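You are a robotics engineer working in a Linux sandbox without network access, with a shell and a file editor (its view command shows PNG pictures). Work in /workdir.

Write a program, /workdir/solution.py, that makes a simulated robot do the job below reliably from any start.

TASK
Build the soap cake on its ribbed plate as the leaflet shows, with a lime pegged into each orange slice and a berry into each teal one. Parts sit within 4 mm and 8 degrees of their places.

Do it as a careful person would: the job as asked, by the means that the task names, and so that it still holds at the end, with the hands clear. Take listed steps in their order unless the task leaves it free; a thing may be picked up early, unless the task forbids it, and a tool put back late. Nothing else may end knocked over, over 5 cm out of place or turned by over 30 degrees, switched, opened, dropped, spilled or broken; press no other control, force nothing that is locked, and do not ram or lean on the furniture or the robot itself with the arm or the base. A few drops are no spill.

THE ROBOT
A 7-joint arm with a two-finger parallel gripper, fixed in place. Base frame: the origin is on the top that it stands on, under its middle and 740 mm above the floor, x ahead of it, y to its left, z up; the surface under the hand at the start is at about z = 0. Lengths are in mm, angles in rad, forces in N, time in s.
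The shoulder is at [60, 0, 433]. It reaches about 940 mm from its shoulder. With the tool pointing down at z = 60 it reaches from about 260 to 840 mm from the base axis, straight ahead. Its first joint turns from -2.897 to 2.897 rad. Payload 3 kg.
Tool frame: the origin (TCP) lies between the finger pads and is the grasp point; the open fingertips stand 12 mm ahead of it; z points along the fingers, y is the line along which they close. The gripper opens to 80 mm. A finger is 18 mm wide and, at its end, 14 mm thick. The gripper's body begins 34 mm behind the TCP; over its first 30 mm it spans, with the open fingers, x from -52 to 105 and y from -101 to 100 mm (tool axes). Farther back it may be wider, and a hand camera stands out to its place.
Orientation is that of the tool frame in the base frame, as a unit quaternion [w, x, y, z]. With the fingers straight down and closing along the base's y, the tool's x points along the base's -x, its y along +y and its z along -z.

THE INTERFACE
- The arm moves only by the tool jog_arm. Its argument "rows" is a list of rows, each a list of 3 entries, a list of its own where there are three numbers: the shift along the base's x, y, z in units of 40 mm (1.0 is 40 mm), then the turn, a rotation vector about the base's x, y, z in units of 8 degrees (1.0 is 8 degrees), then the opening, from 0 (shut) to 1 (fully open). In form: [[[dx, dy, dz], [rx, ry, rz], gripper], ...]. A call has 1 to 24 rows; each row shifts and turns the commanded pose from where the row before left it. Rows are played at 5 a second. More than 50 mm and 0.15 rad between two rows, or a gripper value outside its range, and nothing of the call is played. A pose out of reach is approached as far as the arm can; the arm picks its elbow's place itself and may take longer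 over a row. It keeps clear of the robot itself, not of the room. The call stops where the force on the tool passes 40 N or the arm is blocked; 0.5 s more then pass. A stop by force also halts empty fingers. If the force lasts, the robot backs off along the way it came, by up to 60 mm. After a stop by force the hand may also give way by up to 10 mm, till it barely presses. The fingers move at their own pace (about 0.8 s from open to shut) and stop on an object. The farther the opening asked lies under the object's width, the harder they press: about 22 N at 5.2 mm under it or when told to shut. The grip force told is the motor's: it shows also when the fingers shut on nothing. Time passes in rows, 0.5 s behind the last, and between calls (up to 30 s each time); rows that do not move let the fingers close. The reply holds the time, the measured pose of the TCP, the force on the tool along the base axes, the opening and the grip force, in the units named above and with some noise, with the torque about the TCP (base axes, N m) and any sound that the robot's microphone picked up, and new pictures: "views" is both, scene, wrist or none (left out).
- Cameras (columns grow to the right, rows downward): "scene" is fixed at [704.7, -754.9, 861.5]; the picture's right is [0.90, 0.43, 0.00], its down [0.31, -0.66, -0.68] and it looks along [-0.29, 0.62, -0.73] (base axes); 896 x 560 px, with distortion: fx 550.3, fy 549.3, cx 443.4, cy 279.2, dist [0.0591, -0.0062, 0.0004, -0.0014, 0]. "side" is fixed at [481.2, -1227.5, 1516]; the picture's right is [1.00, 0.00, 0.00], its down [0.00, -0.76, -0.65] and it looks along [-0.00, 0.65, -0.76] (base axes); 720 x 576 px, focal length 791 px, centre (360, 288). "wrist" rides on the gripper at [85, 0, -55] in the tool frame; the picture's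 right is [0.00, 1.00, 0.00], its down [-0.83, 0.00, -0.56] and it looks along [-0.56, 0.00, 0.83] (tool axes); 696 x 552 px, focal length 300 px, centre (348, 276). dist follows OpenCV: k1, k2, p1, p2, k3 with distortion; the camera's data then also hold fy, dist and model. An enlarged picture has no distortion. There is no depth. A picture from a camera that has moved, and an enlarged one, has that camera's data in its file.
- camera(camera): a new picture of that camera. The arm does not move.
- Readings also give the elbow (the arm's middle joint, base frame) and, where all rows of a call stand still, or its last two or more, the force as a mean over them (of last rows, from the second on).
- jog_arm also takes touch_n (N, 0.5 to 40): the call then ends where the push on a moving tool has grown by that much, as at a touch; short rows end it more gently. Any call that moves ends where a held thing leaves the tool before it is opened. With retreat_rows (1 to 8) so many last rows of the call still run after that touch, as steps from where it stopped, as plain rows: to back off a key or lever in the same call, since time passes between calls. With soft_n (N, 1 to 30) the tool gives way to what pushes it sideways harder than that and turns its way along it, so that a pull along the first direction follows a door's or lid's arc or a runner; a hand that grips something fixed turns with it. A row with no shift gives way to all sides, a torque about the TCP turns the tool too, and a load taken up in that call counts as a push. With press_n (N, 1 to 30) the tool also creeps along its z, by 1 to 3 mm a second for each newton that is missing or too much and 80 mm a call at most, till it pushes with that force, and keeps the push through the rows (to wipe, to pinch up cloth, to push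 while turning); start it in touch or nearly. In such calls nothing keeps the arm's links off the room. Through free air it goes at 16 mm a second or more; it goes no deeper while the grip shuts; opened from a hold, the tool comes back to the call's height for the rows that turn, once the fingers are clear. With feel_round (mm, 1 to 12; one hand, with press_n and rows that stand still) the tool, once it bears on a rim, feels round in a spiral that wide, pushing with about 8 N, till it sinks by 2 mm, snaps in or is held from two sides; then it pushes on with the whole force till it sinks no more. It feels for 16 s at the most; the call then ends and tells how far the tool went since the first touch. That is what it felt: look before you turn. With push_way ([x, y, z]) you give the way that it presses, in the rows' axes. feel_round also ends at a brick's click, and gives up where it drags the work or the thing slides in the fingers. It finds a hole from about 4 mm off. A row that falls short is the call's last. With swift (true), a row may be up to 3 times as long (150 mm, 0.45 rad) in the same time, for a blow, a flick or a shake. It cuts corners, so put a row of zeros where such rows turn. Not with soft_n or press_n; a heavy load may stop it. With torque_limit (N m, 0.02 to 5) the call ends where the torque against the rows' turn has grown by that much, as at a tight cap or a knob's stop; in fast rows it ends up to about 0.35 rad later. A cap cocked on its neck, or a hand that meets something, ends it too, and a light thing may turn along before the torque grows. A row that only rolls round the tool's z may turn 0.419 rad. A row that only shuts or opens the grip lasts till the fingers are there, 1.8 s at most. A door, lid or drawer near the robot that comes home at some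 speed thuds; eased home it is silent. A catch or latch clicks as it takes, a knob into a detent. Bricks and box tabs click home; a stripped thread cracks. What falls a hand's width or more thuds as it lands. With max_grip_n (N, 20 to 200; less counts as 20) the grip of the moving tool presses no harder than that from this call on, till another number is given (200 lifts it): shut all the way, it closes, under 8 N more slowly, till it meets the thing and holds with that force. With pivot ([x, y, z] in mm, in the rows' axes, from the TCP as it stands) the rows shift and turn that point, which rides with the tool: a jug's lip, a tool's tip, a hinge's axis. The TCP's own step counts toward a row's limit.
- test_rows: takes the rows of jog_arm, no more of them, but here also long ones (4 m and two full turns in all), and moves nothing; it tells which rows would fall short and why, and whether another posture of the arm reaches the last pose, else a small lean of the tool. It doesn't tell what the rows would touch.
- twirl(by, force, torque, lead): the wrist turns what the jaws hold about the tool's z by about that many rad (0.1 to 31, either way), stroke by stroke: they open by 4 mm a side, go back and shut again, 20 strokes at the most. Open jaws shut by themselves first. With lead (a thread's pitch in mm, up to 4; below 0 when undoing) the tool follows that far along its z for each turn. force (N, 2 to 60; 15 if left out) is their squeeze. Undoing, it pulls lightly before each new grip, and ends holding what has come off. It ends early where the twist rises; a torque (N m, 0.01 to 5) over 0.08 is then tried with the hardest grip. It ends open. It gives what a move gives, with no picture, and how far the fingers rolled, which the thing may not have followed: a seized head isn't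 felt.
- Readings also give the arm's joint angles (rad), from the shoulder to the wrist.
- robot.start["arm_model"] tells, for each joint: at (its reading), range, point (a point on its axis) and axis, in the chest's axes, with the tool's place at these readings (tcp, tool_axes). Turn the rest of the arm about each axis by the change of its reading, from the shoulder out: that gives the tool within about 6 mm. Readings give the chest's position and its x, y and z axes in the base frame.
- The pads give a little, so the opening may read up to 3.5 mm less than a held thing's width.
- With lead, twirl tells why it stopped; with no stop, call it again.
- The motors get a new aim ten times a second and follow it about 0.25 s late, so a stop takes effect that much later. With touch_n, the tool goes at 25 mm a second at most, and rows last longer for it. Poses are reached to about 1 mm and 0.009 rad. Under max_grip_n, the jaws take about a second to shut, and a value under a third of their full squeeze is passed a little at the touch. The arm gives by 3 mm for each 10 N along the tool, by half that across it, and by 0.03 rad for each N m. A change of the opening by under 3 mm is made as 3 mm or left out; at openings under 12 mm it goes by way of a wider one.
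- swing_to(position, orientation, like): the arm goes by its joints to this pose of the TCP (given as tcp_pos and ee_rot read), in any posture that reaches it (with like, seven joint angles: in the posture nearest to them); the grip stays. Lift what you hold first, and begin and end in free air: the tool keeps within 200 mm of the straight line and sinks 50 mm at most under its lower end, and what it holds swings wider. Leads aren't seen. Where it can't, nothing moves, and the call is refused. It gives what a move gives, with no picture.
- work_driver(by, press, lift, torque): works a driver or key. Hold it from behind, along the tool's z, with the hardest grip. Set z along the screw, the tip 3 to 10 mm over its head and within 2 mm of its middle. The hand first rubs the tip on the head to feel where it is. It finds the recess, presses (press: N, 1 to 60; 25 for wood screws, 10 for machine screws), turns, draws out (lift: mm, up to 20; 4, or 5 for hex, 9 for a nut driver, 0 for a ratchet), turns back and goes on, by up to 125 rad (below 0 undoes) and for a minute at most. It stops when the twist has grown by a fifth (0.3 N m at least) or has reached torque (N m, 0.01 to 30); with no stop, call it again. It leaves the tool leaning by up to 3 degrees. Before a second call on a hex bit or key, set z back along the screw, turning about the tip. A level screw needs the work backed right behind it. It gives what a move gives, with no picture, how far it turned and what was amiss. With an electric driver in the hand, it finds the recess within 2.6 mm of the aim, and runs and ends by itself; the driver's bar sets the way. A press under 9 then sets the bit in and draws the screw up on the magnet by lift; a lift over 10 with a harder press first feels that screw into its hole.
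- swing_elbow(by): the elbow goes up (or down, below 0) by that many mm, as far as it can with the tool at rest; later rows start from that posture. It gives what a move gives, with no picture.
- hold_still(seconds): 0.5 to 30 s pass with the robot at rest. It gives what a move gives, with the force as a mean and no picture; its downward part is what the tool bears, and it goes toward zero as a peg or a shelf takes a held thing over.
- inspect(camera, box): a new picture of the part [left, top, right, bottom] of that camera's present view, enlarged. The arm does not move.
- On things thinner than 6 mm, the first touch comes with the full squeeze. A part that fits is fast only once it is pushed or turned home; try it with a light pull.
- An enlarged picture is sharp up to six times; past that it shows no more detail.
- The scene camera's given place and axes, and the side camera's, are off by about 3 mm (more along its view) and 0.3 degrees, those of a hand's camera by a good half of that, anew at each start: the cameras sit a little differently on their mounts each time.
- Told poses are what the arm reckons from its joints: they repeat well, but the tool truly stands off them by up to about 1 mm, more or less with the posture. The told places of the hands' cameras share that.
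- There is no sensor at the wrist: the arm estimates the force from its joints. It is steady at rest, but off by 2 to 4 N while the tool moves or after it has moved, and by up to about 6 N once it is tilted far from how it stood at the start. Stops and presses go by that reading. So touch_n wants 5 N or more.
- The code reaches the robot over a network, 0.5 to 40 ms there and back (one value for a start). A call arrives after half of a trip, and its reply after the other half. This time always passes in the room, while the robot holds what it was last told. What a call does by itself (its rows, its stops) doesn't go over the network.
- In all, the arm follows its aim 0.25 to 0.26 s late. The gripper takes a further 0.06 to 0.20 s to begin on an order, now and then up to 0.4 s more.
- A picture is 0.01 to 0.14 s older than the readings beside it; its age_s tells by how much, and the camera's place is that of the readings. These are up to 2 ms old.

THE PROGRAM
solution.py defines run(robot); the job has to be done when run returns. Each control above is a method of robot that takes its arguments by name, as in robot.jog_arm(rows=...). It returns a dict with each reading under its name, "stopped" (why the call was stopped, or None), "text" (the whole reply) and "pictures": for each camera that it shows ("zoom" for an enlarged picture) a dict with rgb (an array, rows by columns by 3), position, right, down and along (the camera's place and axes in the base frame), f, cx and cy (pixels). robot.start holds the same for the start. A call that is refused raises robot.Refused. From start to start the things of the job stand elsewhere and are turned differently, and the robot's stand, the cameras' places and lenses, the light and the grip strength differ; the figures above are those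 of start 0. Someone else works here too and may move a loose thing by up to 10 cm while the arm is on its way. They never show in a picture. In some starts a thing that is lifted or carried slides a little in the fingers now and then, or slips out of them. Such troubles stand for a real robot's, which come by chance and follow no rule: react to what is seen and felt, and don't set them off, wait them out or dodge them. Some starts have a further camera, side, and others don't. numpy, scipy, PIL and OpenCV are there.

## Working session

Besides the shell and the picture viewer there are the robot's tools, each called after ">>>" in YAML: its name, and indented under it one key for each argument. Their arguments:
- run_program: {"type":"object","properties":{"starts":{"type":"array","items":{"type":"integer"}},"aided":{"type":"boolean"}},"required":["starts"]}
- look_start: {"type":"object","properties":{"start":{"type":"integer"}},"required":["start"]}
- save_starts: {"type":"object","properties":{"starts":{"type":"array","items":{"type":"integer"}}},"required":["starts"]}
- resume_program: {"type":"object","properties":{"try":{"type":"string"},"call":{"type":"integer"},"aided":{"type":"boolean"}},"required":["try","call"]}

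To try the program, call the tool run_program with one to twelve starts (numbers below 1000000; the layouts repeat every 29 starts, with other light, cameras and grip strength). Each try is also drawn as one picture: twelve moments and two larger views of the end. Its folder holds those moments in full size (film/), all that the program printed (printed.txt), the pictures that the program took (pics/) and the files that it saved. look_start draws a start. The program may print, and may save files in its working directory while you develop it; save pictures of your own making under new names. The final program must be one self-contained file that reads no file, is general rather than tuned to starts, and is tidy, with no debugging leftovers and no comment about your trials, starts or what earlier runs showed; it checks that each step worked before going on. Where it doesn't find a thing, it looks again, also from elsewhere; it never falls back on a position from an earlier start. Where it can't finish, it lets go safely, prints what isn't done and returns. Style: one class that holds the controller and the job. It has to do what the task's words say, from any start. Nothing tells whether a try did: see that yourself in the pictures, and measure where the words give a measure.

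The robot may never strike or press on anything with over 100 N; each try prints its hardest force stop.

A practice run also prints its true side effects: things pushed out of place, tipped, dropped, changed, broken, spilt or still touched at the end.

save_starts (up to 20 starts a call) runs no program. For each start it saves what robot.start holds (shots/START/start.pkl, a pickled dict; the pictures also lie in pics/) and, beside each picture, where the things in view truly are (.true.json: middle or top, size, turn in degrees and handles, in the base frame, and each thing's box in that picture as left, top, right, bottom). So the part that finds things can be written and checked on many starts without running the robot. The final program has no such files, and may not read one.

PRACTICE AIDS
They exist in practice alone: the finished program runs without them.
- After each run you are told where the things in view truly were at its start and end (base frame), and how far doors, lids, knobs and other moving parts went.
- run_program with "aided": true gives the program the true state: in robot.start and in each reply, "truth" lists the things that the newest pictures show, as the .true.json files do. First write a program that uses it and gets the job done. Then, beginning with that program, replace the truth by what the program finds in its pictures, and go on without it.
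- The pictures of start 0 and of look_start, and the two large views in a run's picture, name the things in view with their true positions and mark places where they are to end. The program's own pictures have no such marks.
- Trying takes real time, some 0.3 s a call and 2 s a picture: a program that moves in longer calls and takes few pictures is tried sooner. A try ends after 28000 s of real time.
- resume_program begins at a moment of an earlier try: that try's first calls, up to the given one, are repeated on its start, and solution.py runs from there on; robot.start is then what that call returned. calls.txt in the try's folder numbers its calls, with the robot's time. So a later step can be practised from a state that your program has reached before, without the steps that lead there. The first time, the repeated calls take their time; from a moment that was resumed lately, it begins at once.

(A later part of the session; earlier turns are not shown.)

```bash
cd /workdir; cat src/1_base.py src/2_vision.py
```

```text
"""Builds the soap cake: slices round the plate, the core in the middle, limes, berries and cream pegged on top.

The hand camera finds every part by fitting its known shape to coloured outlines. Grasps and moves are
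planned against a height map of the table. Lengths are in mm, angles in rad, poses are 4 x 4 matrices.
"""
from contextlib import suppress
from itertools import chain
from types import SimpleNamespace as Record

import cv2
import numpy as np
from scipy.optimize import least_squares
from scipy.spatial import ConvexHull
from scipy.spatial.transform import Rotation

X, Y, Z = np.eye(3)
DEG = np.pi / 180


# ---------------------------------------------------------------- geometry

def shift(vector):
    """Pose (or stack of poses) that only moves."""
    vector = np.asarray(vector, float)
    result = np.tile(np.eye(4), vector.shape[:-1] + (1, 1))
    result[..., :3, 3] = vector
    return result


def turn(axis, angle=1.0):
    """Pose (or stack of poses) that only turns."""
    vector = np.asarray(angle, float)[..., None] * axis
    result = np.tile(np.eye(4), vector.shape[:-1] + (1, 1))
    result[..., :3, :3] = Rotation.from_rotvec(vector.reshape(-1, 3)).as_matrix().reshape(vector.shape + (3,))
    return result


def frame(x, y, z, origin):
    result = shift(origin)
    u, _, v = np.linalg.svd(np.array([x, y, z], float).T)
    result[:3, :3] = u @ v
    return result


def carry(pose, points):
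    """Points given in a pose's axes, in the axes that the pose is given in."""
    points = np.asarray(points, float)
    if points.ndim == 1:
        return pose[..., :3, :3] @ points + pose[..., :3, 3]
    return points @ np.swapaxes(pose[..., :3, :3], -1, -2) + pose[..., None, :3, 3]


def turn_between(start, end):
    return Rotation.from_matrix(end[:3, :3] @ start[:3, :3].T).as_rotvec()


def tilt(pose):
    return np.arccos(np.clip(pose[..., 2, 2], -1, 1))


def length(vector):
    return np.linalg.norm(vector, axis=-1)


def unit(vector):
    return vector / (length(vector)[..., None] + 1e-12)


def steps(count):
    return np.arange(count) * 2 * np.pi / count


def ring(radius, z, count):
    return np.c_[radius * np.cos(steps(count)), radius * np.sin(steps(count)), np.full(count, z)]


def lathe(profile, count=24):
    return np.concatenate([ring(radius, z, count) for radius, z in profile])


def lattice(*axes):
    return np.stack(np.meshgrid(*axes, indexing="ij"), -1).reshape(-1, len(axes)).astype(float)


def skin(box, spacing):
    """Points on the faces of a box, given as its ranges along x, y and z."""
    points = lattice(*[np.linspace(low, high, int(np.ceil((high - low) / spacing)) + 1) for low, high in box])
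    return points[(np.isclose(points, points.min(0)) | np.isclose(points, points.max(0))).any(1)]


# ---------------------------------------------------------------- the things

MAT_SIZE, MAT_TOP = (836, 330), 9.0
BOARD_SIZE, BOARD_TOP = (210, 162), 25.0
PLATE_FLOOR, RIB_TOP = 25.0, 27.7
SLICE_HEIGHT, SLICE_RADIUS, SLICE_HOLE = 40.0, 56.0, 2.6
CORE_HEIGHT, CORE_RADIUS = 57.7, 27.15
PEG_LENGTH, HOLE_RADIUS = 12.0, 3.7
RECIPE = ("orange", "teal", "core", "lime", "berry", "cream")
SLICES, TOPPINGS, ROUND = ("orange", "teal"), ("lime", "berry", "cream"), ("core", "berry", "cream")


def slice_shape():
    angles = np.linspace(-1, 1, 9) * np.arcsin(29.5 / 80.5)
    rim = np.r_[[[-26.4, -10.05], [-26.4, 10.05]], np.c_[80.5 * np.cos(angles) - 54.25, 80.5 * np.sin(angles)]]
    return [np.concatenate([np.c_[rim, np.full(len(rim), z)] for z in (0.2, SLICE_HEIGHT - 0.2)])]


def lime_shape():
    a = np.linspace(0, np.pi, 21)
    faces = [np.c_[side * (0.1 + 6.35 * np.sin(a) ** 1.16), 23.05 * np.cos(a), 12.6 + height * np.sin(a)]
             for side, height in ((-1, 19.05), (0, 19.65), (1, 19.05))]
    return [np.concatenate(faces), lathe([(7.2, 12.4), (7.2, 14.3)], 16), peg_shape(2.75)]


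def peg_shape(radius):
    return lathe([(radius - 0.8, 0.1), (radius, 1.3), (radius, 13)], 12)


# A shape is a list of convex pieces. Its origin is under its middle; a slice's x points to its wide end.
SHAPES = {
    "orange": slice_shape(),
    "teal": slice_shape(),
    "core": [lathe([(CORE_RADIUS, 0.2), (CORE_RADIUS, CORE_HEIGHT - 0.2)], 48)],
    "lime": lime_shape(),
    "berry": [lathe([(4.7, 11.6), (7.4, 13.1), (9.6, 15.6), (9.9, 19.6), (9.9, 24.1), (9.2, 28.1), (5.5, 33.1)]),
              peg_shape(2.5)],
    "cream": [lathe([(13.3, 12), (15.3, 14), (16.5, 17), (16.4, 21), (12.7, 29), (0.5, 43)]), peg_shape(2.7)],
    "plate": [lathe([(93.8, 27.1), (93.8, 29.3)], 64)],
}
CORNERS = {kind: np.concatenate(pieces) for kind, pieces in SHAPES.items()}
MIDDLE = {kind: (points.min(0) + points.max(0)) / 2 for kind, points in CORNERS.items()}
REACH = {kind: length(CORNERS[kind] - MIDDLE[kind]).max() for kind in SHAPES}
HOLES = {"orange": (SLICE_HOLE, 0, SLICE_HEIGHT), "teal": (SLICE_HOLE, 0, SLICE_HEIGHT), "core": (0, 0, CORE_HEIGHT)}
# The ways in which a kind can rest on a flat top, upright first.
SLICE_RESTS = [np.eye(4), turn(Y, 90 * DEG), turn(Y, -90 * DEG), turn(X, 90 * DEG) @ turn(Z, 22.5 * DEG)]
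RESTS = {
    "orange": SLICE_RESTS,
    "teal": SLICE_RESTS,
    "core": [np.eye(4), turn(Y, 90 * DEG)],
    "lime": [np.eye(4), turn(Y, 94 * DEG) @ turn(Z, 4 * DEG), turn(Y, 125 * DEG), turn(Y, np.pi)],
    "berry": [np.eye(4), turn(Y, 65 * DEG), turn(Y, 90 * DEG), turn(Y, np.pi)],
    "cream": [np.eye(4), turn(Y, 48 * DEG), turn(Y, 128 * DEG)],
}
# Hue from and to (degrees), saturation from and to, least brightness; after white balance.
COLOURS = {
    "orange": (24, 42, 0.57, 1.1, 0.12),
    "teal": (158, 186, 0.36, 1.1, 0.07),
    "core": (325, 372, 0.17, 0.46, 0.2),
    "lime": (88, 148, 0.27, 1.1, 0.1),
    "berry": (335, 370, 0.47, 1.1, 0.08),
    "cream": (15, 75, 0.08, 0.34, 0.15),
    "wood": (24, 44, 0.24, 0.57, 0.2),
    "plate": (0, 360, -1, 0.15, 0.5),
}


def middle(kind, pose):
    return carry(pose, MIDDLE[kind])


def turned_in_place(kind, pose, vector):
    return shift(middle(kind, pose)) @ turn(vector) @ shift(-middle(kind, pose)) @ pose


def besides(things, others):
    return [thing for thing in things if all(thing is not other for other in others)]


def distance_between(kind, one, other):
    """The farthest that any point of a part moves from one pose to the other."""
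    return length(carry(one, CORNERS[kind]) - carry(other, CORNERS[kind])).max()


# ---------------------------------------------------------------- the robot

SHOULDER = np.array([60.0, 0, 433])
# The joints' ranges, cut down so that the arm does not lean far back, fold right up or flip its wrist.
LIMITS = np.array([[-2.862, 2.862], [-0.95, 1.727], [-2.862, 2.862], [0.105, 3.0],
                   [-2.25, 2.25], [-0.575, 3.124], [-3.647, 2.076]])
# The slab that the robot stands on and the boss on its front are boxes; its column is given by heights and radii.
STAND, BOSS = np.array([(-197, 148), (-128, 215), (65, 98)]), np.array([(60, 155), (-19, 19), (120, 160)])
COLUMN = ((65, 98, 170, 260), (55, 92, 82, 93))
BODY_GAP, FINGER_BODY_GAP, HOUSING_GAP = 4.4, 11, 136
PAD_MIDDLE, PAD_REACH = 3.5 * Z, (6.7, 9.8)
# Boxes in the tool frame; a finger's y counts from its pad's face.
FINGER_BOXES = (((-9, 9), (0, 14), (-5, 12)), ((-10, 10), (3, 20), (-13, -5)), ((-10.5, 10.5), (7, 26), (-34, -13)))
BODY_BOXES = (((-19, 19), (-102, 102), (-50, -34)), ((-27, 27), (-102, 102), (-105, -50)),
              ((-52, -20), (-16, 16), (-82, -45)), ((-42, 42), (-88, 105), (-160, -105)))
# The camera and its stalk: middle, pitch and half sizes.
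CAMERA_BOXES = (((92.3, 0, -65.8), -34 * DEG, (13, 13, 12)), ((57, 0, -84), -20 * DEG, (29, 6, 6)))
WRIST_BALLS = (((0, 0, 0), 62), ((0, 75, 0), 55), ((0, -75, 0), 55),
               ((-88, 0, -42), 56), ((-88, 0, 0), 58), ((-88, 0, 50), 50))
FINGER_SKIN = np.concatenate([skin(box, 4.5) for box in FINGER_BOXES])
BODY_SKIN = np.concatenate([skin(box, 14) for box in BODY_BOXES]
                           + [carry(shift(centre) @ turn(Y, pitch), skin(np.outer(half, (-1, 1)), 13))
                              for centre, pitch, half in CAMERA_BOXES])
BOWL = lathe([(np.cos(a), -np.sin(a)) for a in np.arange(0, 91, 15) * DEG], 20)


def finger_points(opening, stride=1):
    one = FINGER_SKIN[::stride] + Y * np.asarray(opening)[..., None, None] / 2
    return np.concatenate([one, one * [1, -1, 1]], -2)


def upright_axes(tool):
    """Axes with z up and y along the line on which the fingers close."""
    return frame(np.cross(tool[:3, 1], Z), tool[:3, 1], Z, (0, 0, 0))


def hand_points(width, load):
    """The hand and the points of its load, in the tool frame."""
    return np.concatenate([BODY_SKIN, finger_points(width, 3), np.reshape(load, (-1, 3))])


def arm_frames(joints):
    """The frames of the elbow, the wrist and the tool at these joint angles."""
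    q = np.moveaxis(np.asarray(joints, float), -1, 0)
    elbow = shift(SHOULDER) @ turn(Z, q[0]) @ turn(Y, q[1]) @ turn(Z, q[2]) @ shift([82.5, 0, 316]) @ turn(Y, q[3])
    wrist = elbow @ shift([-82.5, 0, 384]) @ turn(Z, q[4]) @ turn(Y, q[5])
    return elbow, wrist, wrist @ shift([-88, 0, 207]) @ turn(Z, q[6])


def arm_points(joints):
    """The undersides of balls that wrap the forearm and the wrist."""
    elbow, wrist, _ = arm_frames(joints)
    balls = [(carry(wrist, centre), radius) for centre, radius in WRIST_BALLS]
    balls += [(carry(elbow, (-82.5, 0, z)), 85) for z in (60, 170, 280)]
    return np.concatenate([centre[..., None, :] + radius * BOWL for centre, radius in balls], -2)


def body_room(points):
    """How far, up to 40 mm, the nearest of the points (the last axis but one) lies from the robot's own body."""
    room, near = np.full(points.shape[:-1], 40.0), points[..., 0] < STAND[0, 1] + 45
    points = points[near]
    column = np.hypot(length(points[:, :2] - SHOULDER[:2]), np.maximum(points[:, 2] - SHOULDER[2], 0))
    boxes = [length(points - np.clip(points, *box.T)) for box in (STAND, BOSS)]
    room[near] = np.min([column - np.interp(points[:, 2], *COLUMN), *boxes], 0)
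    return np.minimum(room.min(-1), 40)


def hand_body_room(tools, opening, stride=1):
    """How much farther the hand stays from the robot's own body than it has to."""
    return np.minimum(body_room(carry(tools, finger_points(opening, stride))) - FINGER_BODY_GAP,
                      body_room(carry(tools, BODY_SKIN[::2 * stride - 1])) - BODY_GAP)


def arm_body_room(joints):
    """The room to spare between the arm and the robot's body, and between the wrist's housing and the shoulder's."""
    housing = carry(turn(Z, -joints[..., 0]) @ shift(-SHOULDER) @ arm_frames(joints)[1], 100 * Y)
    return np.minimum(length(housing - np.clip(housing, -60 * Y, 80 * Y)) - HOUSING_GAP,
                      body_room(arm_points(joints)) - BODY_GAP)


def postures(tool):
    """Joint angles that reach a tool pose, for many settings of the last joint."""
    q7 = np.linspace(LIMITS[6, 0], LIMITS[6, 1], 300)
    wrist = tool @ turn(Z, -q7) @ shift([88, 0, -207])
    span = np.einsum("nji,nj->ni", wrist[:, :3, :3], wrist[:, :3, 3] - SHOULDER)
    upper, lower = np.hypot(82.5, 316), np.hypot(82.5, 384)
    bend = ((span ** 2).sum(1) - upper ** 2 - lower ** 2) / (2 * upper * lower)
    q4 = np.arccos(np.clip(bend, -1, 1)) + np.arctan2(82.5, 316) + np.arctan2(82.5, 384)
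    across, along = 82.5 * np.cos(q4) - 316 * np.sin(q4) - 82.5, 82.5 * np.sin(q4) + 316 * np.cos(q4) + 384
    sine = -span[:, 1] / across
    valid = (np.abs(bend) < 0.9995) & (np.abs(sine) < 1)
    if not valid.any():
        return np.empty((0, 7))
    q5 = np.arcsin(sine[valid])
    q5, twice = np.r_[q5, np.copysign(np.pi, q5) - q5], np.tile(np.flatnonzero(valid), 2)
    q7, wrist, span, q4, across, along = (a[twice] for a in (q7, wrist, span, q4, across, along))
    q6 = np.arctan2(across * np.cos(q5), along) - np.arctan2(span[:, 0], span[:, 2])
    q6 = (q6 + 1.8) % (2 * np.pi) - 1.8
    top = wrist @ turn(Y, -q6) @ turn(Z, -q5) @ turn(Y, -q4)
    found = np.concatenate([np.c_[np.arctan2(side * top[:, 1, 2], side * top[:, 0, 2]), side * tilt(top),
                                  np.arctan2(side * top[:, 2, 1], -side * top[:, 2, 0]), q4, q5, q6, q7]
                            for side in (1, -1)])
    return found[((found > LIMITS[:, 0] + 0.04) & (found < LIMITS[:, 1] - 0.04)).all(1)]


def awkwardness(joints):
    """Low for postures with the elbow up, the wrist straight and every joint away from its limits."""
    room = np.minimum(joints - LIMITS[:, 0], LIMITS[:, 1] - joints)
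    return (0.5 * joints[..., 2] ** 2 + 0.15 * joints[..., 4] ** 2 + 20 * (np.maximum(0, 0.3 - room) ** 2).sum(-1)
            + 8 * np.maximum(0, 0.9 - joints[..., 3]) ** 2 + 4 * np.maximum(0, np.abs(joints[..., 4]) - 1.35))


# ---------------------------------------------------------------- pictures

def make_view(picture, gains=1.0):
    rgb = np.ascontiguousarray(picture["rgb"])
    focal, cx, cy = picture["f"], picture["cx"], picture["cy"]
    if np.any(picture.get("dist", 0)):
        lens = np.array([[focal, 0, cx], [0, picture.get("fy", focal), cy], [0, 0, 1]])
        rgb = cv2.undistort(rgb, lens, np.array(picture["dist"], float), None,
                            np.array([[focal, 0, cx], [0, focal, cy], [0, 0, 1]]))
    image = np.minimum(cv2.GaussianBlur((rgb * gains).astype(np.float32), (0, 0), 0.7), 255)
    told = frame(picture["right"], picture["down"], picture["along"], picture["position"])
    return Record(image=np.round(image).astype(np.uint8), told=told, camera=told, focal=focal,
                  centre=np.array([cx, cy]), tool=None, opening=None, masks={}, outlines={})


def project(view, points):
    """Pixels and depths of points."""
    local = (points - view.camera[:3, 3]) @ view.camera[:3, :3]
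    depth = np.maximum(local[..., 2], 1e-3)
    return local[..., :2] / depth[..., None] * view.focal + view.centre, depth


def in_picture(view, pixels, border=2):
    return ((pixels > border) & (pixels < np.array(view.image.shape[1::-1]) - 1 - border)).all(-1)


def sample(image, pixels):
    """An image's values at a 2D array of pixels."""
    pixels = np.clip(pixels, -1e4, 1e4).astype(np.float32)
    return cv2.remap(image, pixels[..., 0], pixels[..., 1], cv2.INTER_LINEAR,
                     borderMode=cv2.BORDER_REPLICATE).astype(np.float32)


def hand_boxes(opening):
    fingers = [(x, sorted(side * (np.array(y) + opening / 2)), z) for x, y, z in FINGER_BOXES for side in (1, -1)]
    return np.array(fingers + list(BODY_BOXES[:2]), float)


def behind_hand(view, points):
    """Which points the hand hides from its own camera."""
    if view.tool is None:
        return np.zeros(len(points), bool)
    back = np.linalg.inv(view.tool)
    eye = carry(back, view.camera[:3, 3])
    boxes = hand_boxes(view.opening) + [-0.5, 0.5]
    ends = (boxes - eye[:, None]) / (carry(back, points) - eye + 1e-9)[:, None, :, None]
    enter, leave = ends.min(-1).max(-1), ends.max(-1).min(-1)
    return ((enter < leave) & (enter < 1) & (leave > 0)).any(1)
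< truncated lines 335-445 >
            pull += jacobian.T @ (weights * gaps)
            d.explained = d.spacing * (usable * np.exp(-0.5 * (gaps / (1.6 * finest)) ** 2)).sum()
        step = np.linalg.solve(matrix, pull)
        pose = shift(centre + step[:3]) @ turn(step[3:6]) @ shift(-centre) @ pose
        wobble += step[6:].reshape(-1, 3)
    hulls = [cv2.convexHull(project(view, carry(pose, CORNERS[kind]))[0].astype(np.float32)) for view in views]
    return pose, np.mean([d.explained / cv2.arcLength(hull, True) for d, hull in zip(data, hulls)])


def fit_in_hand(view, kind, pose):
    """The pose of a held part: about as it was, unless it fits clearly better slid, swung or rolled."""
    axes, pads = upright_axes(view.tool), carry(view.tool, PAD_MIDDLE)
    lever, rolls = pads - middle(kind, pose), kind == "lime"
    firm, support = fit([view], kind, pose, trust([1, 0.4, 0.6, 3 if rolls else 1, 2, 1], axes, lever), 3.0)
    if kind == "berry":
        # Its body hides its peg, and its round outline tells neither depth nor swing.
        return firm
    slips = [(0, 0, 0), (4, 0, 0), (9, 0, 0), (2, 15, 0), (2, -15, 0)] + [(0, 0, 12), (0, 0, -12)] * rolls
    guesses = [shift(pads - Z * drop) @ turn(axes[:3, :2] @ (roll, swing), DEG) @ shift(-pads) @ pose
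               for drop, swing, roll in slips]
    loose = trust([3, 0.6, 5, 6 if rolls else 1, 8, 1], axes, lever)
    fits = [fit([view], kind, guess, loose, 4.0) for guess in guesses]
    return max(fits + [(firm, support + 0.06)], key=lambda pair: pair[1])[0]


def find_hole(view, place, axes=np.eye(4), search=6.0):
    """The middle of a dark peg hole near a place on a flat face, or None."""
    ticks = np.arange(-search - 6, search + 6, 0.25)
    patch = place + lattice(ticks, ticks, [0]) @ axes[:3, :3].T
    pixels = project(view, patch)[0]
    if not in_picture(view, pixels).all():
        return None
    value = sample(view.image, pixels.reshape(len(ticks), -1, 2)).max(-1)
    dark = (value < 0.68 * np.median(value)) & ~behind_hand(view, patch).reshape(value.shape)
    dark = cv2.morphologyEx(dark.astype(np.uint8), cv2.MORPH_OPEN, np.ones((5, 5)))
    for contour in cv2.findContours(dark, cv2.RETR_EXTERNAL, cv2.CHAIN_APPROX_NONE)[0]:
        (column, row), radius = cv2.minEnclosingCircle(contour)
        if abs(radius / 4 - HOLE_RADIUS) < 0.7 and cv2.contourArea(contour) > 0.6 * np.pi * radius ** 2:
            return place + axes[:3, :2] @ (ticks[0] + np.array([row, column]) / 4)
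    return None


def centre_of_colour(views, kind, place):
    """The middle of the space near a place that shows a kind's colour in most views."""
    ticks = np.arange(-54, 55, 3)
    space = (place + lattice(ticks, ticks, ticks)).reshape(len(ticks), -1, 3)
    votes = sum(sample(colour_mask(view, kind), project(view, space)[0]) for view in views) * (space[..., 2] > 0)
    inside = space[votes > votes.max() - 0.5]
    for radius in (1.5, 1.1, 1.0, 1.0):
        distance = length(inside - place)
        place = inside[distance < max(radius * REACH[kind], distance.min() + 10)].mean(0)
    return place


def recognise(views, kind, place):
    """The best pose for a part of this kind near a place, whichever way it rests, and its support."""
    place, fits = centre_of_colour(views, kind, place), []
    for rest in RESTS[kind]:
        for heading in steps(1 if abs(rest[2, 2]) > 0.99 and kind in ROUND else 8):
            guess = shift(place) @ turn(Z, heading) @ rest @ shift(-MIDDLE[kind])
            fits.append(fit(views, kind, guess, trust([10, 10, 10, 6, 6, 30]), 12.0))
        fits.sort(key=lambda pair: -pair[1])
        if fits[0][1] > 0.8:
            break
    # A part may lean on an edge.
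    guesses = [turned_in_place(kind, fits[0][0], axis * 14 * DEG) for axis in ring(1, 0, 6) if fits[0][1] < 0.8]
    pose, support = max((fit(views, kind, guess, trust([10, 10, 10, 30, 30, 30]), 4.0)
                         for guess in guesses + [pair[0] for pair in fits[:2]]), key=lambda pair: pair[1])
    if kind in HOLES:
        flipped = pose @ shift(Z * HOLES[kind][2]) @ turn(X, np.pi)
        pose = max(pose, flipped, key=lambda option: hole_evidence(views, kind, option))
    if tilt(pose) < 7 * DEG:
        level = turned_in_place(kind, pose, np.cross(pose[:3, 2], Z))
        return fit(views, kind, level, trust([3, 3, 3, 0.01, 0.01, 10]), 2.0)[0], support
    rolls = pose @ turn(Z, steps(360 if kind in ROUND else 2 if kind == "lime" else 1))
    return rolls[rolls[:, 2, 0].argmin()], support


def blanked(view, parts):
    """A view with the given parts painted over."""
    image = view.image.copy()
    for part in parts:
        for piece in SHAPES[part.kind]:
            pixels, depth = project(view, carry(part.pose, piece + 1.5 * unit(piece - piece.mean(0))))
            if depth.min() > 10:
                cv2.fillConvexPoly(image, cv2.convexHull(np.clip(pixels, -1e4, 1e4).astype(np.int32)), (0, 0, 0))
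    return Record(**{**vars(view), "image": image, "masks": {}, "outlines": {}})


def locate_hole(views, place, doubt):
    """A level hole's place from its sight lines and an estimate with these doubts (mm); None if no view shows it."""
    matrix = np.diag(np.array(doubt, float) ** -2)
    pull, sightings = matrix @ place, 0
    for view in views:
        seen = find_hole(view, place)
        if seen is not None:
            ray = unit(seen - view.camera[:3, 3])
            across = (np.eye(3) - np.outer(ray, ray)) / 0.25 ** 2
            matrix, pull, sightings = matrix + across, pull + across @ seen, sightings + 1
    return np.linalg.solve(matrix, pull) if sightings else None


def hole_evidence(views, kind, pose):
    """Counts up where a view shows the hole that this pose puts before it, and down where it shows a bare face."""
    place, evidence = carry(pose, HOLES[kind]), 0.1 * pose[2, 2]
    for view in views:
        if unit(view.camera[:3, 3] - place) @ pose[:3, 2] > 0.3:
            pixels = project(view, place + ring(2, 0, 6)[None] @ pose[:3, :3].T)[0]
            bare = sample(colour_mask(view, kind), pixels).mean()
            evidence += 3 if find_hole(view, place, pose, 3.0) is not None else -np.round(bare)
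    return evidence


# ---------------------------------------------------------------- maps of the table top

def top_view(views, images, centre, half, cell, z):
    """The images laid on a level plane round a centre and averaged (rows along x), and how many show each cell."""
    ticks = np.arange(-half, half + cell / 2, cell)
    plane = lattice(centre[0] + ticks, centre[1] + ticks, [z]).reshape(len(ticks), -1, 3)
    total, count = np.zeros((2,) + plane.shape[:2], np.float32)
    for view, image in zip(views, images):
        pixels = project(view, plane)[0]
        shown = in_picture(view, pixels) * sample(uncovered(view), pixels)
        total += shown * sample(image.astype(np.float32), pixels)
        count += shown
    return Record(value=total / np.maximum(count, 1), count=count, plane=plane, cell=cell)


def brightness(view):
    """Logarithm of a view's brightness."""
    return np.log(view.image.mean(-1) + 8)


def find_plate(views):
    """Roughly where a bright disc of the plate's size lies on a dark ground, or None."""
    score = 0
    for view in views:
        top = top_view([view], [brightness(view)], (0, 0), 1000, 5, RIB_TOP)
        contrasts = []
        for inner, outer in zip(ring(78 / 5, 0, 24), ring(112 / 5, 0, 24)):
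            (a, seen_a), (b, seen_b) = ([np.roll(m, -np.round(spot[:2]).astype(int), (0, 1))
                                         for m in (top.value, top.count)] for spot in (inner, outer))
            contrasts.append(np.clip(a - b, -0.7, 0.7) * seen_a * seen_b)
        score = score + np.mean(contrasts, 0)
    score = cv2.GaussianBlur(score, (0, 0), 2)
    return top.plane.reshape(-1, 3)[score.argmax()] * [1, 1, 0] if score.max() > 0.25 else None


def find_rectangle(top, size, guess, play):
    """The pose of the rectangle of this size whose inside stands out most from its outside in a top view."""
    half = np.array(size) / 2
    along = np.linspace(-0.95, 0.95, 40)
    rim = np.concatenate([np.c_[along, np.full(40, side)][:, ::order] for side in (1, -1) for order in (1, -1)])
    outward = np.c_[np.trunc(rim), np.zeros(len(rim))]
    rim = np.c_[rim * half, np.zeros(len(rim))]
    best, headings = shift(guess), steps(120)[:60]
    for step, width in ((play / 6, 14), (4, 7), (1, 3), (0.4, 2.5)):
        ticks = np.arange(-6, 7) * step
        options = (best @ turn(Z, headings)[:, None] @ shift(lattice(ticks, ticks, [0]))).reshape(-1, 4, 4)
        cells = [(carry(options, rim + side * width * outward) - top.plane[0, 0])[..., 1::-1] / top.cell
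                 for side in (-1, 1)]
        shown = np.minimum(*[sample(top.count, c) for c in cells]) >= 1
        contrast = np.clip(sample(top.value, cells[0]) - sample(top.value, cells[1]), -0.8, 0.8)
        best, headings = options[(contrast * shown).sum(1).argmax()], np.arange(-6, 7) * step / (2 * half[0])
    return best


def find_spots(views, kind, centre):
    """Places on and round the cake where the views agree on a patch of a kind's colour and size, the clearest first."""
    radius = {"lime": 6, "berry": 7, "cream": 11}.get(kind, 18)
    scores, planes = [], []
    for z, half in ((12, 640), (26, 640), (40, 640), (73, 90), (95, 45)) if kind in TOPPINGS else ((35, 640),):
        top = top_view(views, [colour_mask(view, kind) for view in views], centre, half, 3, z)
        inner, outer = (cv2.GaussianBlur(top.value, (0, 0), size / 3) for size in (0.6 * radius, 3 * radius))
        scores.append(((inner - outer) * (top.count > 1.5)).ravel())
        planes.append(top.plane.reshape(-1, 3))
    scores, planes = np.concatenate(scores), np.concatenate(planes)
    order = np.flatnonzero(scores > 0.25)
    places, spots = planes[order[np.argsort(-scores[order])]], []
    while len(places):
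        spots.append(places[0])
        places = places[length((places - places[0])[:, :2]) > 1.2 * REACH[kind]]
    return spots


def plate_colour(views, centre):
    spots = centre + lathe([(radius, PLATE_FLOOR) for radius in range(10, 80, 5)])[None]
    return np.median(np.concatenate([sample(view.image, project(view, spots)[0])[0] for view in views]), 0)


def rib_heading(views, centre):
    """The heading of a sector's middle, from the gold ribs on either side of it."""
    spots = np.stack([centre + ring(radius, RIB_TOP - 0.7, 720) for radius in np.arange(42, 78, 2)])
    phase = 0
    for view in views:
        pixels = project(view, spots)[0]
        colour = sample(view.image, pixels)
        gold = np.maximum(0, (colour[..., 0] - colour[..., 2]) / (colour[..., 0] + 1) - 0.15)
        phase += (gold * in_picture(view, pixels) * np.exp(8j * steps(720))).sum()
    return np.angle(-phase) / 8


def find_leaflet(views):
    """Points of the printed sheet, by stereo: those on the steep plane that most matched features share."""
    sift = cv2.SIFT_create(3000)
    features = [sift.detectAndCompute(cv2.cvtColor(view.image, cv2.COLOR_RGB2GRAY), uncovered(view)) for view in views]
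    cloud = []
    for i, j in zip(*np.triu_indices(len(views), 1)):
        pairs = cv2.BFMatcher().knnMatch(features[i][1], features[j][1], k=2)
        pairs = [(best.queryIdx, best.trainIdx) for best, second in pairs if best.distance < 0.8 * second.distance]
        for pair in pairs:
            eyes = [views[k].camera[:3, 3] for k in (i, j)]
            rays = [views[k].camera[:3, :3] @ np.r_[(features[k][0][n].pt - views[k].centre) / views[k].focal, 1]
                    for k, n in zip((i, j), pair)]
            depths = np.linalg.lstsq(np.c_[rays[0], -rays[1]], eyes[1] - eyes[0], rcond=None)[0]
            ends = [eye + depth * ray for eye, depth, ray in zip(eyes, depths, rays)]
            if length(ends[0] - ends[1]) < 3 and depths.min() > 0 and 35 < ends[0][2] < 320:
                cloud.append((ends[0] + ends[1]) / 2)
    cloud, best = np.array(cloud), np.empty((0, 3))
    random = np.random.default_rng(0)
    for _ in range(600 if len(cloud) > 20 else 0):
        a, b, c = cloud[random.choice(len(cloud), 3, replace=False)]
        normal = unit(np.cross(b - a, c - a))
        on_plane = cloud[np.abs((cloud - a) @ normal) < 4]
        if 0.2 < abs(normal[2]) < 0.8 and len(on_plane) > len(best):
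            best = on_plane
    return best


def calibrate(views, centre):
    """How the hand camera truly sits, and the plate's centre, from the plate's rim seen from several sides."""
    data = [nearby_outline(view, "plate", shift(centre), 10) for view in views]

    def correction(x):
        return shift(x[:3]) @ turn(x[3:6] / 100)

    def residuals(x, scale):
        result = [x[:6] / [4, 4, 4, 0.5, 0.5, 0.5], x[8:] / 0.4]
        for d, wobble in zip(data, x[8:].reshape(-1, 3)):
            d.view.camera = shift(wobble) @ d.view.told @ correction(x)
            gaps = silhouette_gaps(d.view, "plate", shift([x[6], x[7], 0]), d.pixels)[0]
            result.append(2 * gaps / np.hypot(gaps, scale))
        return np.concatenate(result)

    x = np.r_[np.zeros(6), centre[:2], np.zeros(3 * len(views))]
    for scale in (6, 2, 0.6):
        x = least_squares(residuals, x, args=(scale,), max_nfev=15).x
    return correction(x), np.r_[x[6:8], 0]


# ---------------------------------------------------------------- height map

def paint(ground, corners):
    """Raises a height map to the top of a convex piece."""
    low = np.maximum(np.floor(corners.min(0)[:2] - ground.origin).astype(int), 0)
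    high = np.minimum(np.ceil(corners.max(0)[:2] - ground.origin).astype(int) + 1, ground.height.shape)
    if (high <= low).any():
        return
    x, y = np.ogrid[low[0]:high[0], low[1]:high[1]]
    x, y = x + ground.origin[0], y + ground.origin[1]
    top, bottom = np.full(high - low, corners[:, 2].max()), np.full(high - low, -1e3)
    for a, b, c, d in np.unique(ConvexHull(corners).equations.round(4), axis=0):
        level = -(a * x + b * y + d) / (c if abs(c) > 1e-3 else 1e-3)
        top, bottom = (top, np.maximum(bottom, level)) if c < -1e-3 else (np.minimum(top, level), bottom)
    window = ground.height[low[0]:high[0], low[1]:high[1]]
    window[:] = np.where(top >= bottom - 0.5, np.maximum(window, top), window)


def widened(ground, margin):
    """The height map with everything on it grown sideways by a margin."""
    if margin not in ground.grown:
        disc = cv2.getStructuringElement(cv2.MORPH_ELLIPSE, (2 * margin + 1,) * 2)
        ground.grown[margin] = cv2.dilate(ground.height, disc)
    return ground.grown[margin]


def headroom(ground, points, margin):
    """How far the lowest of the points (the last axis but one) lies over the widened height map."""
    cells = np.clip(np.rint(points[..., :2] - ground.origin).astype(int), 0, len(ground.height) - 1)
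    return (points[..., 2] - widened(ground, margin)[cells[..., 0], cells[..., 1]]).min(-1)
```

```bash
cd /workdir; cat src/5_robot.py
```

```text
# ---------------------------------------------------------------- the controller

class CakeBuilder:
    """Drives the arm and does the job. A RuntimeError is a setback: the step is given up and planned anew."""

    def __init__(self, robot):
        self.robot, self.reading = robot, robot.start
        self.command = 80.0
        self.gains, self.correction = 1.0, np.eye(4)
        self.mount = np.linalg.inv(self.tool) @ make_view(robot.start["pictures"]["wrist"]).told
        self.plate = self.mat = self.leaflet = self.furniture = self.load = None
        self.parts, self.slots, self.failed = [], [], []
        self.searches, self.unsure = 0, False

    # ------------------------------------------------------------ moving

    @property
    def tool(self):
        w, x, y, z = self.reading["ee_rot"]
        return frame(*Rotation.from_quat([x, y, z, w]).as_matrix().T, self.reading["tcp_pos"])

    @property
    def joints(self):
        return np.array(self.reading["joint angles"])

    def rest(self, seconds=0.5):
        self.reading = self.robot.hold_still(seconds=seconds)

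        self.command = float(np.clip(opening, 0, 80))
        self.reading = self.robot.jog_arm(rows=[[[0, 0, 0], [0, 0, 0], self.command / 80]], max_grip_n=GRIP_FORCE)

    def rows_to(self, goal, step):
        move, twist = goal[:3, 3] - self.tool[:3, 3], turn_between(self.tool, goal)
        count = int(np.ceil(max(length(move) / step, length(twist) / 0.1, 1)))
        return [[(move / count / 40).tolist(), (twist / count / (8 * DEG)).tolist(), self.command / 80]] * count

    def glide(self, goal, step=30.0, **guard):
        """Moves straight to a pose by so many mm a row. False if the move was stopped on the way."""
        rows = self.rows_to(goal, step)
        for first in range(0, len(rows), 24):
            self.reading = self.robot.jog_arm(rows=rows[first:first + 24], **guard)
            if self.reading["stopped"]:
                return False
        return True

    def swing(self, joints, splits=3):
        """Goes to a near posture by the joints; a stretch that is refused is halved, and at last taken straight.

        False if the arm was stopped or has strayed from its way.
        """
        tool = arm_frames(joints)[2]
        x, y, z, w = Rotation.from_matrix(tool[:3, :3]).as_quat()
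        try:
            self.reading = self.robot.swing_to(position=tool[:3, 3].tolist(), orientation=[w, x, y, z],
                                               like=joints.tolist())
        except self.robot.Refused:
            if splits:
                return self.swing((self.joints + joints) / 2, splits - 1) and self.swing(joints, splits - 1)
            self.glide(tool, 12)
        return not self.reading["stopped"] and np.abs(self.joints - joints).max() < 0.2

    def load_lost(self):
        return "left the tool" in (self.reading["stopped"] or "")

    def ground(self, without=()):
        """Height map of the furniture and the known parts."""
        return with_parts(self.furniture, besides(self.parts, without))

    def airspace(self):
        """Height map that the travelling arm stays over: it also clears the stand and parts not yet found."""
        ground = self.ground()
        np.maximum(ground.height, TRAVEL_FLOOR, out=ground.height)
        paint(ground, lattice(*STAND))
        return ground

    def carried_points(self):
        return hand_points(self.reading["width"], carry(self.load.hold, CORNERS[self.load.kind]) if self.load else [])

    def rise(self, airspace, points):
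        """Lifts the hand clear of everything on the table: plumb or, where the arm cannot do that, aslant."""
        away = unit((self.tool[:3, 3] - SHOULDER) * [1, 1, 0])
        for slant, bearing in np.r_[[(0, 0)], lattice((0.3, 0.7, 1.5), (0, 0.8, -0.8, np.pi)), [(0, 0)] * 2]:
            lift = TRAVEL_GAP - headroom(airspace, carry(self.tool, points), TRAVEL_MARGIN)
            if lift < 3:
                return
            move = min(lift, 300) * (Z + slant * carry(turn(Z, bearing), away))
            tools = shift(np.linspace(0, 1, 30)[:, None] ** 2 * move) @ self.tool
            room = headroom(self.ground(), carry(tools, points), 2) if slant else [0]
            if min(room) >= min(room[0], FINGER_GAP) and not self.glide(tools[-1]) and self.load:
                raise RuntimeError(self.reading["stopped"])
        if lift > TRAVEL_GAP:
            raise RuntimeError("the hand cannot rise")

    def follow(self, way):
        """Swings through postures in short stretches, till the arm strays. From a bump it backs off and up."""
        for first, last in zip([self.joints] + way, way):
            count = int(np.ceil(max((np.abs(last - first) / LONGEST_SWING).max(), 0.1)))
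            for joints in np.linspace(first, last, count + 1)[1:]:
                start = self.joints
                on_course, reason = self.swing(joints), self.reading["stopped"]
                if reason and not self.load_lost() and self.swing(start):
                    self.withdraw(Z * HOVER)
                if reason:
                    raise RuntimeError(reason)
                if not on_course:
                    return

    def travel(self, joints):
        """Rises, then swings to a posture by a way that stays clear; where the arm strays, the way is planned anew."""
        airspace, points, goal = self.airspace(), self.carried_points(), arm_frames(joints)[2]
        for _ in range(4):
            self.rise(airspace, points)
            way = clear_way(airspace, self.joints, joints, points)
            if way is None:
                break
            self.follow(way)
            if length((self.tool - goal)[:3, 3]) < 10 and length(turn_between(self.tool, goal)) < 0.1:
                return
        raise RuntimeError("no clear way for the arm")

    # ------------------------------------------------------------ looking

    def view_of(self, reply, name):
        view = make_view(reply["pictures"][name], self.gains)
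        view.camera, view.tool = view.told @ self.correction, view.told @ np.linalg.inv(self.mount)
        view.opening = self.reading["width"]
        return view

    def look(self):
        return self.view_of(self.robot.camera(camera="wrist"), "wrist")

    def zoom(self, place, half):
        """An enlarged view of so many mm round a place, or None if the place is out of the picture."""
        wrist = self.robot.start["pictures"]["wrist"]
        size = np.array(wrist["rgb"].shape[1::-1])
        local = carry(np.linalg.inv(self.tool @ self.mount @ self.correction), place)
        pixel = local[:2] / max(local[2], 1) * wrist["f"] + [wrist["cx"], wrist["cy"]]
        if (pixel < 12).any() or (pixel > size - 12).any():
            return None
        reach = np.clip(wrist["f"] * half * length(local) / local[2] ** 2 / size[1], 1 / 12, 1 / 2) * size
        pixel = np.clip(pixel, reach, size - reach)
        box = np.r_[pixel - reach, pixel + reach].astype(int).tolist()
        return self.view_of(self.robot.inspect(camera="wrist", box=box), "zoom")

    def tour(self, target, count, distance, elevations=(45, 60, 75), spread=0.7):
        """Brings the camera to rest at up to count places round a target, spread apart, yielding at each."""
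        ground, sight = self.airspace(), self.ground()
        azimuth, elevation, lean = lattice(steps(16), np.array(elevations) * DEG, (-0.3, 0, 0.3)).T
        cameras = (shift(target) @ turn(Z, azimuth) @ turn(Y, np.pi / 2 - elevation) @ shift(Z * distance)
                   @ turn(Y, -lean) @ turn(X, np.pi) @ turn(Z, np.pi / 2))
        tools, ways = cameras @ np.linalg.inv(self.mount), unit(cameras[:, :3, 3] - target)
        costs = 0.5 * (np.pi - tilt(tools)) + 0.3 * np.abs(lean)
        costs += [0 if in_sight(sight, target, eye) else 3 for eye in cameras[:, :3, 3]]
        costs[headroom(ground, carry(tools, self.carried_points()[::3]), TRAVEL_MARGIN) < 2 * TRAVEL_GAP] = np.inf
        apart, failures = np.full(len(tools), spread), 0
        while count and failures < 4:
            turning = np.arccos(np.clip(((tools[:, :3, :3] * self.tool[:3, :3]).sum((1, 2)) - 1) / 2, -1, 1))
            total = costs - 3 * apart + 0.1 * turning + length(tools[:, :3, 3] - self.tool[:3, 3]) / 2000
            best = total.argmin()
            if not np.isfinite(total[best]):
                return
            costs[best], joints = np.inf, best_posture(ground, tools[best], self.joints)
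            if joints is None or awkwardness(joints) > 2.5:
                continue
            try:
                self.travel(joints)
            except RuntimeError:
                failures += 1
                continue
            self.rest()
            yield
            apart, count = np.minimum(apart, np.arccos(np.clip(ways @ ways[best], -1, 1))), count - 1

    # ------------------------------------------------------------ surveying the table

    def locate_plate(self):
        """The plate's rough place, from the fixed cameras and the hand's, which looks round if need be."""
        views = [make_view(picture) for picture in self.robot.start["pictures"].values()]
        self.furniture = blank_ground((0, 0), LEAFLET_TOP)
        centre = find_plate(views)
        for bearing in (0, 1, -1, 2, -2):
            if centre is None:
                for _ in self.tour(carry(turn(Z, bearing), 420 * X), 1, 480, (80,)):
                    centre = find_plate(views + [self.look()])
        if centre is None:
            raise RuntimeError("the plate is not to be seen")
        return centre

    def survey(self):
        """Finds the furniture, calibrates the hand camera on the plate and lays out the cake's places."""
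        centre = self.locate_plate()
        wide, close = [], []
        for _ in self.tour(centre + Z * RIB_TOP, 4, 460, (68, 75), 0.6):
            wide.append(self.look())
            close.append(self.zoom(centre + Z * RIB_TOP, 130))
        centre = find_plate(wide) if len(wide) > 1 else None
        if centre is None:
            raise RuntimeError("the hand camera does not find the plate")
        self.gains = 205 / plate_colour(close, centre)
        for view in wide + close:
            view.image = np.minimum(view.image * self.gains, 255).astype(np.uint8)
        self.correction, centre = calibrate(close, centre)
        self.map_furniture(wide, centre)
        close += [self.zoom(centre + Z * RIB_TOP, 110) for _ in self.tour(centre + Z * RIB_TOP, 3, 230, (55, 70), 1.1)]
        self.correction, centre = calibrate(close, centre)
        self.map_furniture(wide, centre)
        heading = rib_heading(close, centre)
        along_mat = np.arctan2(self.mat[1, 0], self.mat[0, 0])
        self.plate = shift(centre) @ turn(Z, heading + np.pi / 4 * np.round((along_mat - heading) / (np.pi / 4)))
        self.slots = cake_slots(self.plate)
        self.study(self.new_spots(wide, 0))

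    def map_furniture(self, views, centre):
        """Puts the mat, the board, the plate, the leaflet and the wall behind it on the height map."""
        for view in views:
            view.camera = view.told @ self.correction
        dark = top_view(views, [-brightness(view) for view in views], centre, 560, 2, MAT_TOP)
        self.mat = find_rectangle(dark, MAT_SIZE, centre, 72)
        wood = top_view(views, [colour_mask(view, "wood") for view in views], centre, 560, 2, BOARD_TOP)
        on_mat = (np.abs(carry(np.linalg.inv(self.mat), wood.plane)[..., :2]) < np.array(MAT_SIZE) / 2).all(-1)
        thickest = cv2.GaussianBlur(wood.value * on_mat, (0, 0), 25).argmax()
        board = find_rectangle(wood, BOARD_SIZE, wood.plane.reshape(-1, 3)[thickest] * [1, 1, 0], 48)
        self.leaflet, sheet = leaflet_pieces(views)
        self.furniture = blank_ground(centre, 0)
        for piece in sheet + [carry(self.mat, slab(MAT_SIZE, MAT_TOP)), carry(board, slab(BOARD_SIZE, BOARD_TOP))]:
            paint(self.furniture, piece)
        paint(self.furniture, centre + SHAPES["plate"][0])

    def known(self, kind):
        return [part for part in self.parts if part.kind == kind]

    def missing(self, kind):
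        return sum(slot.kind == kind for slot in self.slots) - len(self.known(kind))

    def forget(self, part):
        self.parts = besides(self.parts, [part])

    def new_spots(self, views, spare):
        """Patches of the missing parts' colours that no known part accounts for."""
        spots = []
        for kind in filter(self.missing, RECIPE):
            places = find_spots([blanked(view, self.known(kind)) for view in views], kind, self.plate[:3, 3])
            places = [place for place in places if length(place - SHOULDER) < 1000 and self.leaflet @ [*place, 1] > 4]
            spots += [Record(kind=kind, place=place, views=[]) for place in places[:self.missing(kind) + spare]]
        return spots

    def study(self, spots):
        """Takes enlarged views of spots from several sides and adds the parts recognised there."""
        pending = list(spots)
        while pending:
            first = min(pending, key=lambda spot: sum(min(length(spot.place - s.place), 250) for s in pending))
            sight = self.ground()
            for _ in self.tour(first.place, 3, 300):
                eye = (self.tool @ self.mount)[:3, 3]
                for spot in pending:
                    if spot is first or worth_a_view(spot, eye, sight):
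                        view = self.zoom(spot.place, REACH[spot.kind] + 25)
                        if view and not behind_hand(view, spot.place + skin([(-15, 15)] * 3, 15)).any():
                            spot.views.append(view)
            pending = [spot for spot in pending if spot is not first and not well_seen(spot)]
        for spot in spots:
            if len(spot.views) > 1 and self.missing(spot.kind):
                views = [blanked(view, self.known(spot.kind)) for view in spot.views]
                pose, support = recognise(views, spot.kind, spot.place)
                if support > 0.45:
                    self.parts.append(Record(kind=spot.kind, pose=pose))

    def search(self, place):
        """Looks round a place, from three sides, for the parts that are missing."""
        views = []
        for elevations in (((62, 76), (48, 62), (70, 85))[self.searches % 3], (35, 45)):
            views += [self.look() for _ in self.tour(place * [1, 1, 0] + 25 * Z, 3 - len(views), 400, elevations, 0.6)]
        self.searches += 1
        if len(views) > 1:
            self.study(self.new_spots(views, min(1 + self.searches // 3, 5)))

    def find_again(self, kind, place):
        """Looks for a part from several sides where it ought to be and, if it is not there, all round."""
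        count = len(self.parts)
        self.study([Record(kind=kind, place=place, views=[])])
        if len(self.parts) == count:
            self.search(place)
```

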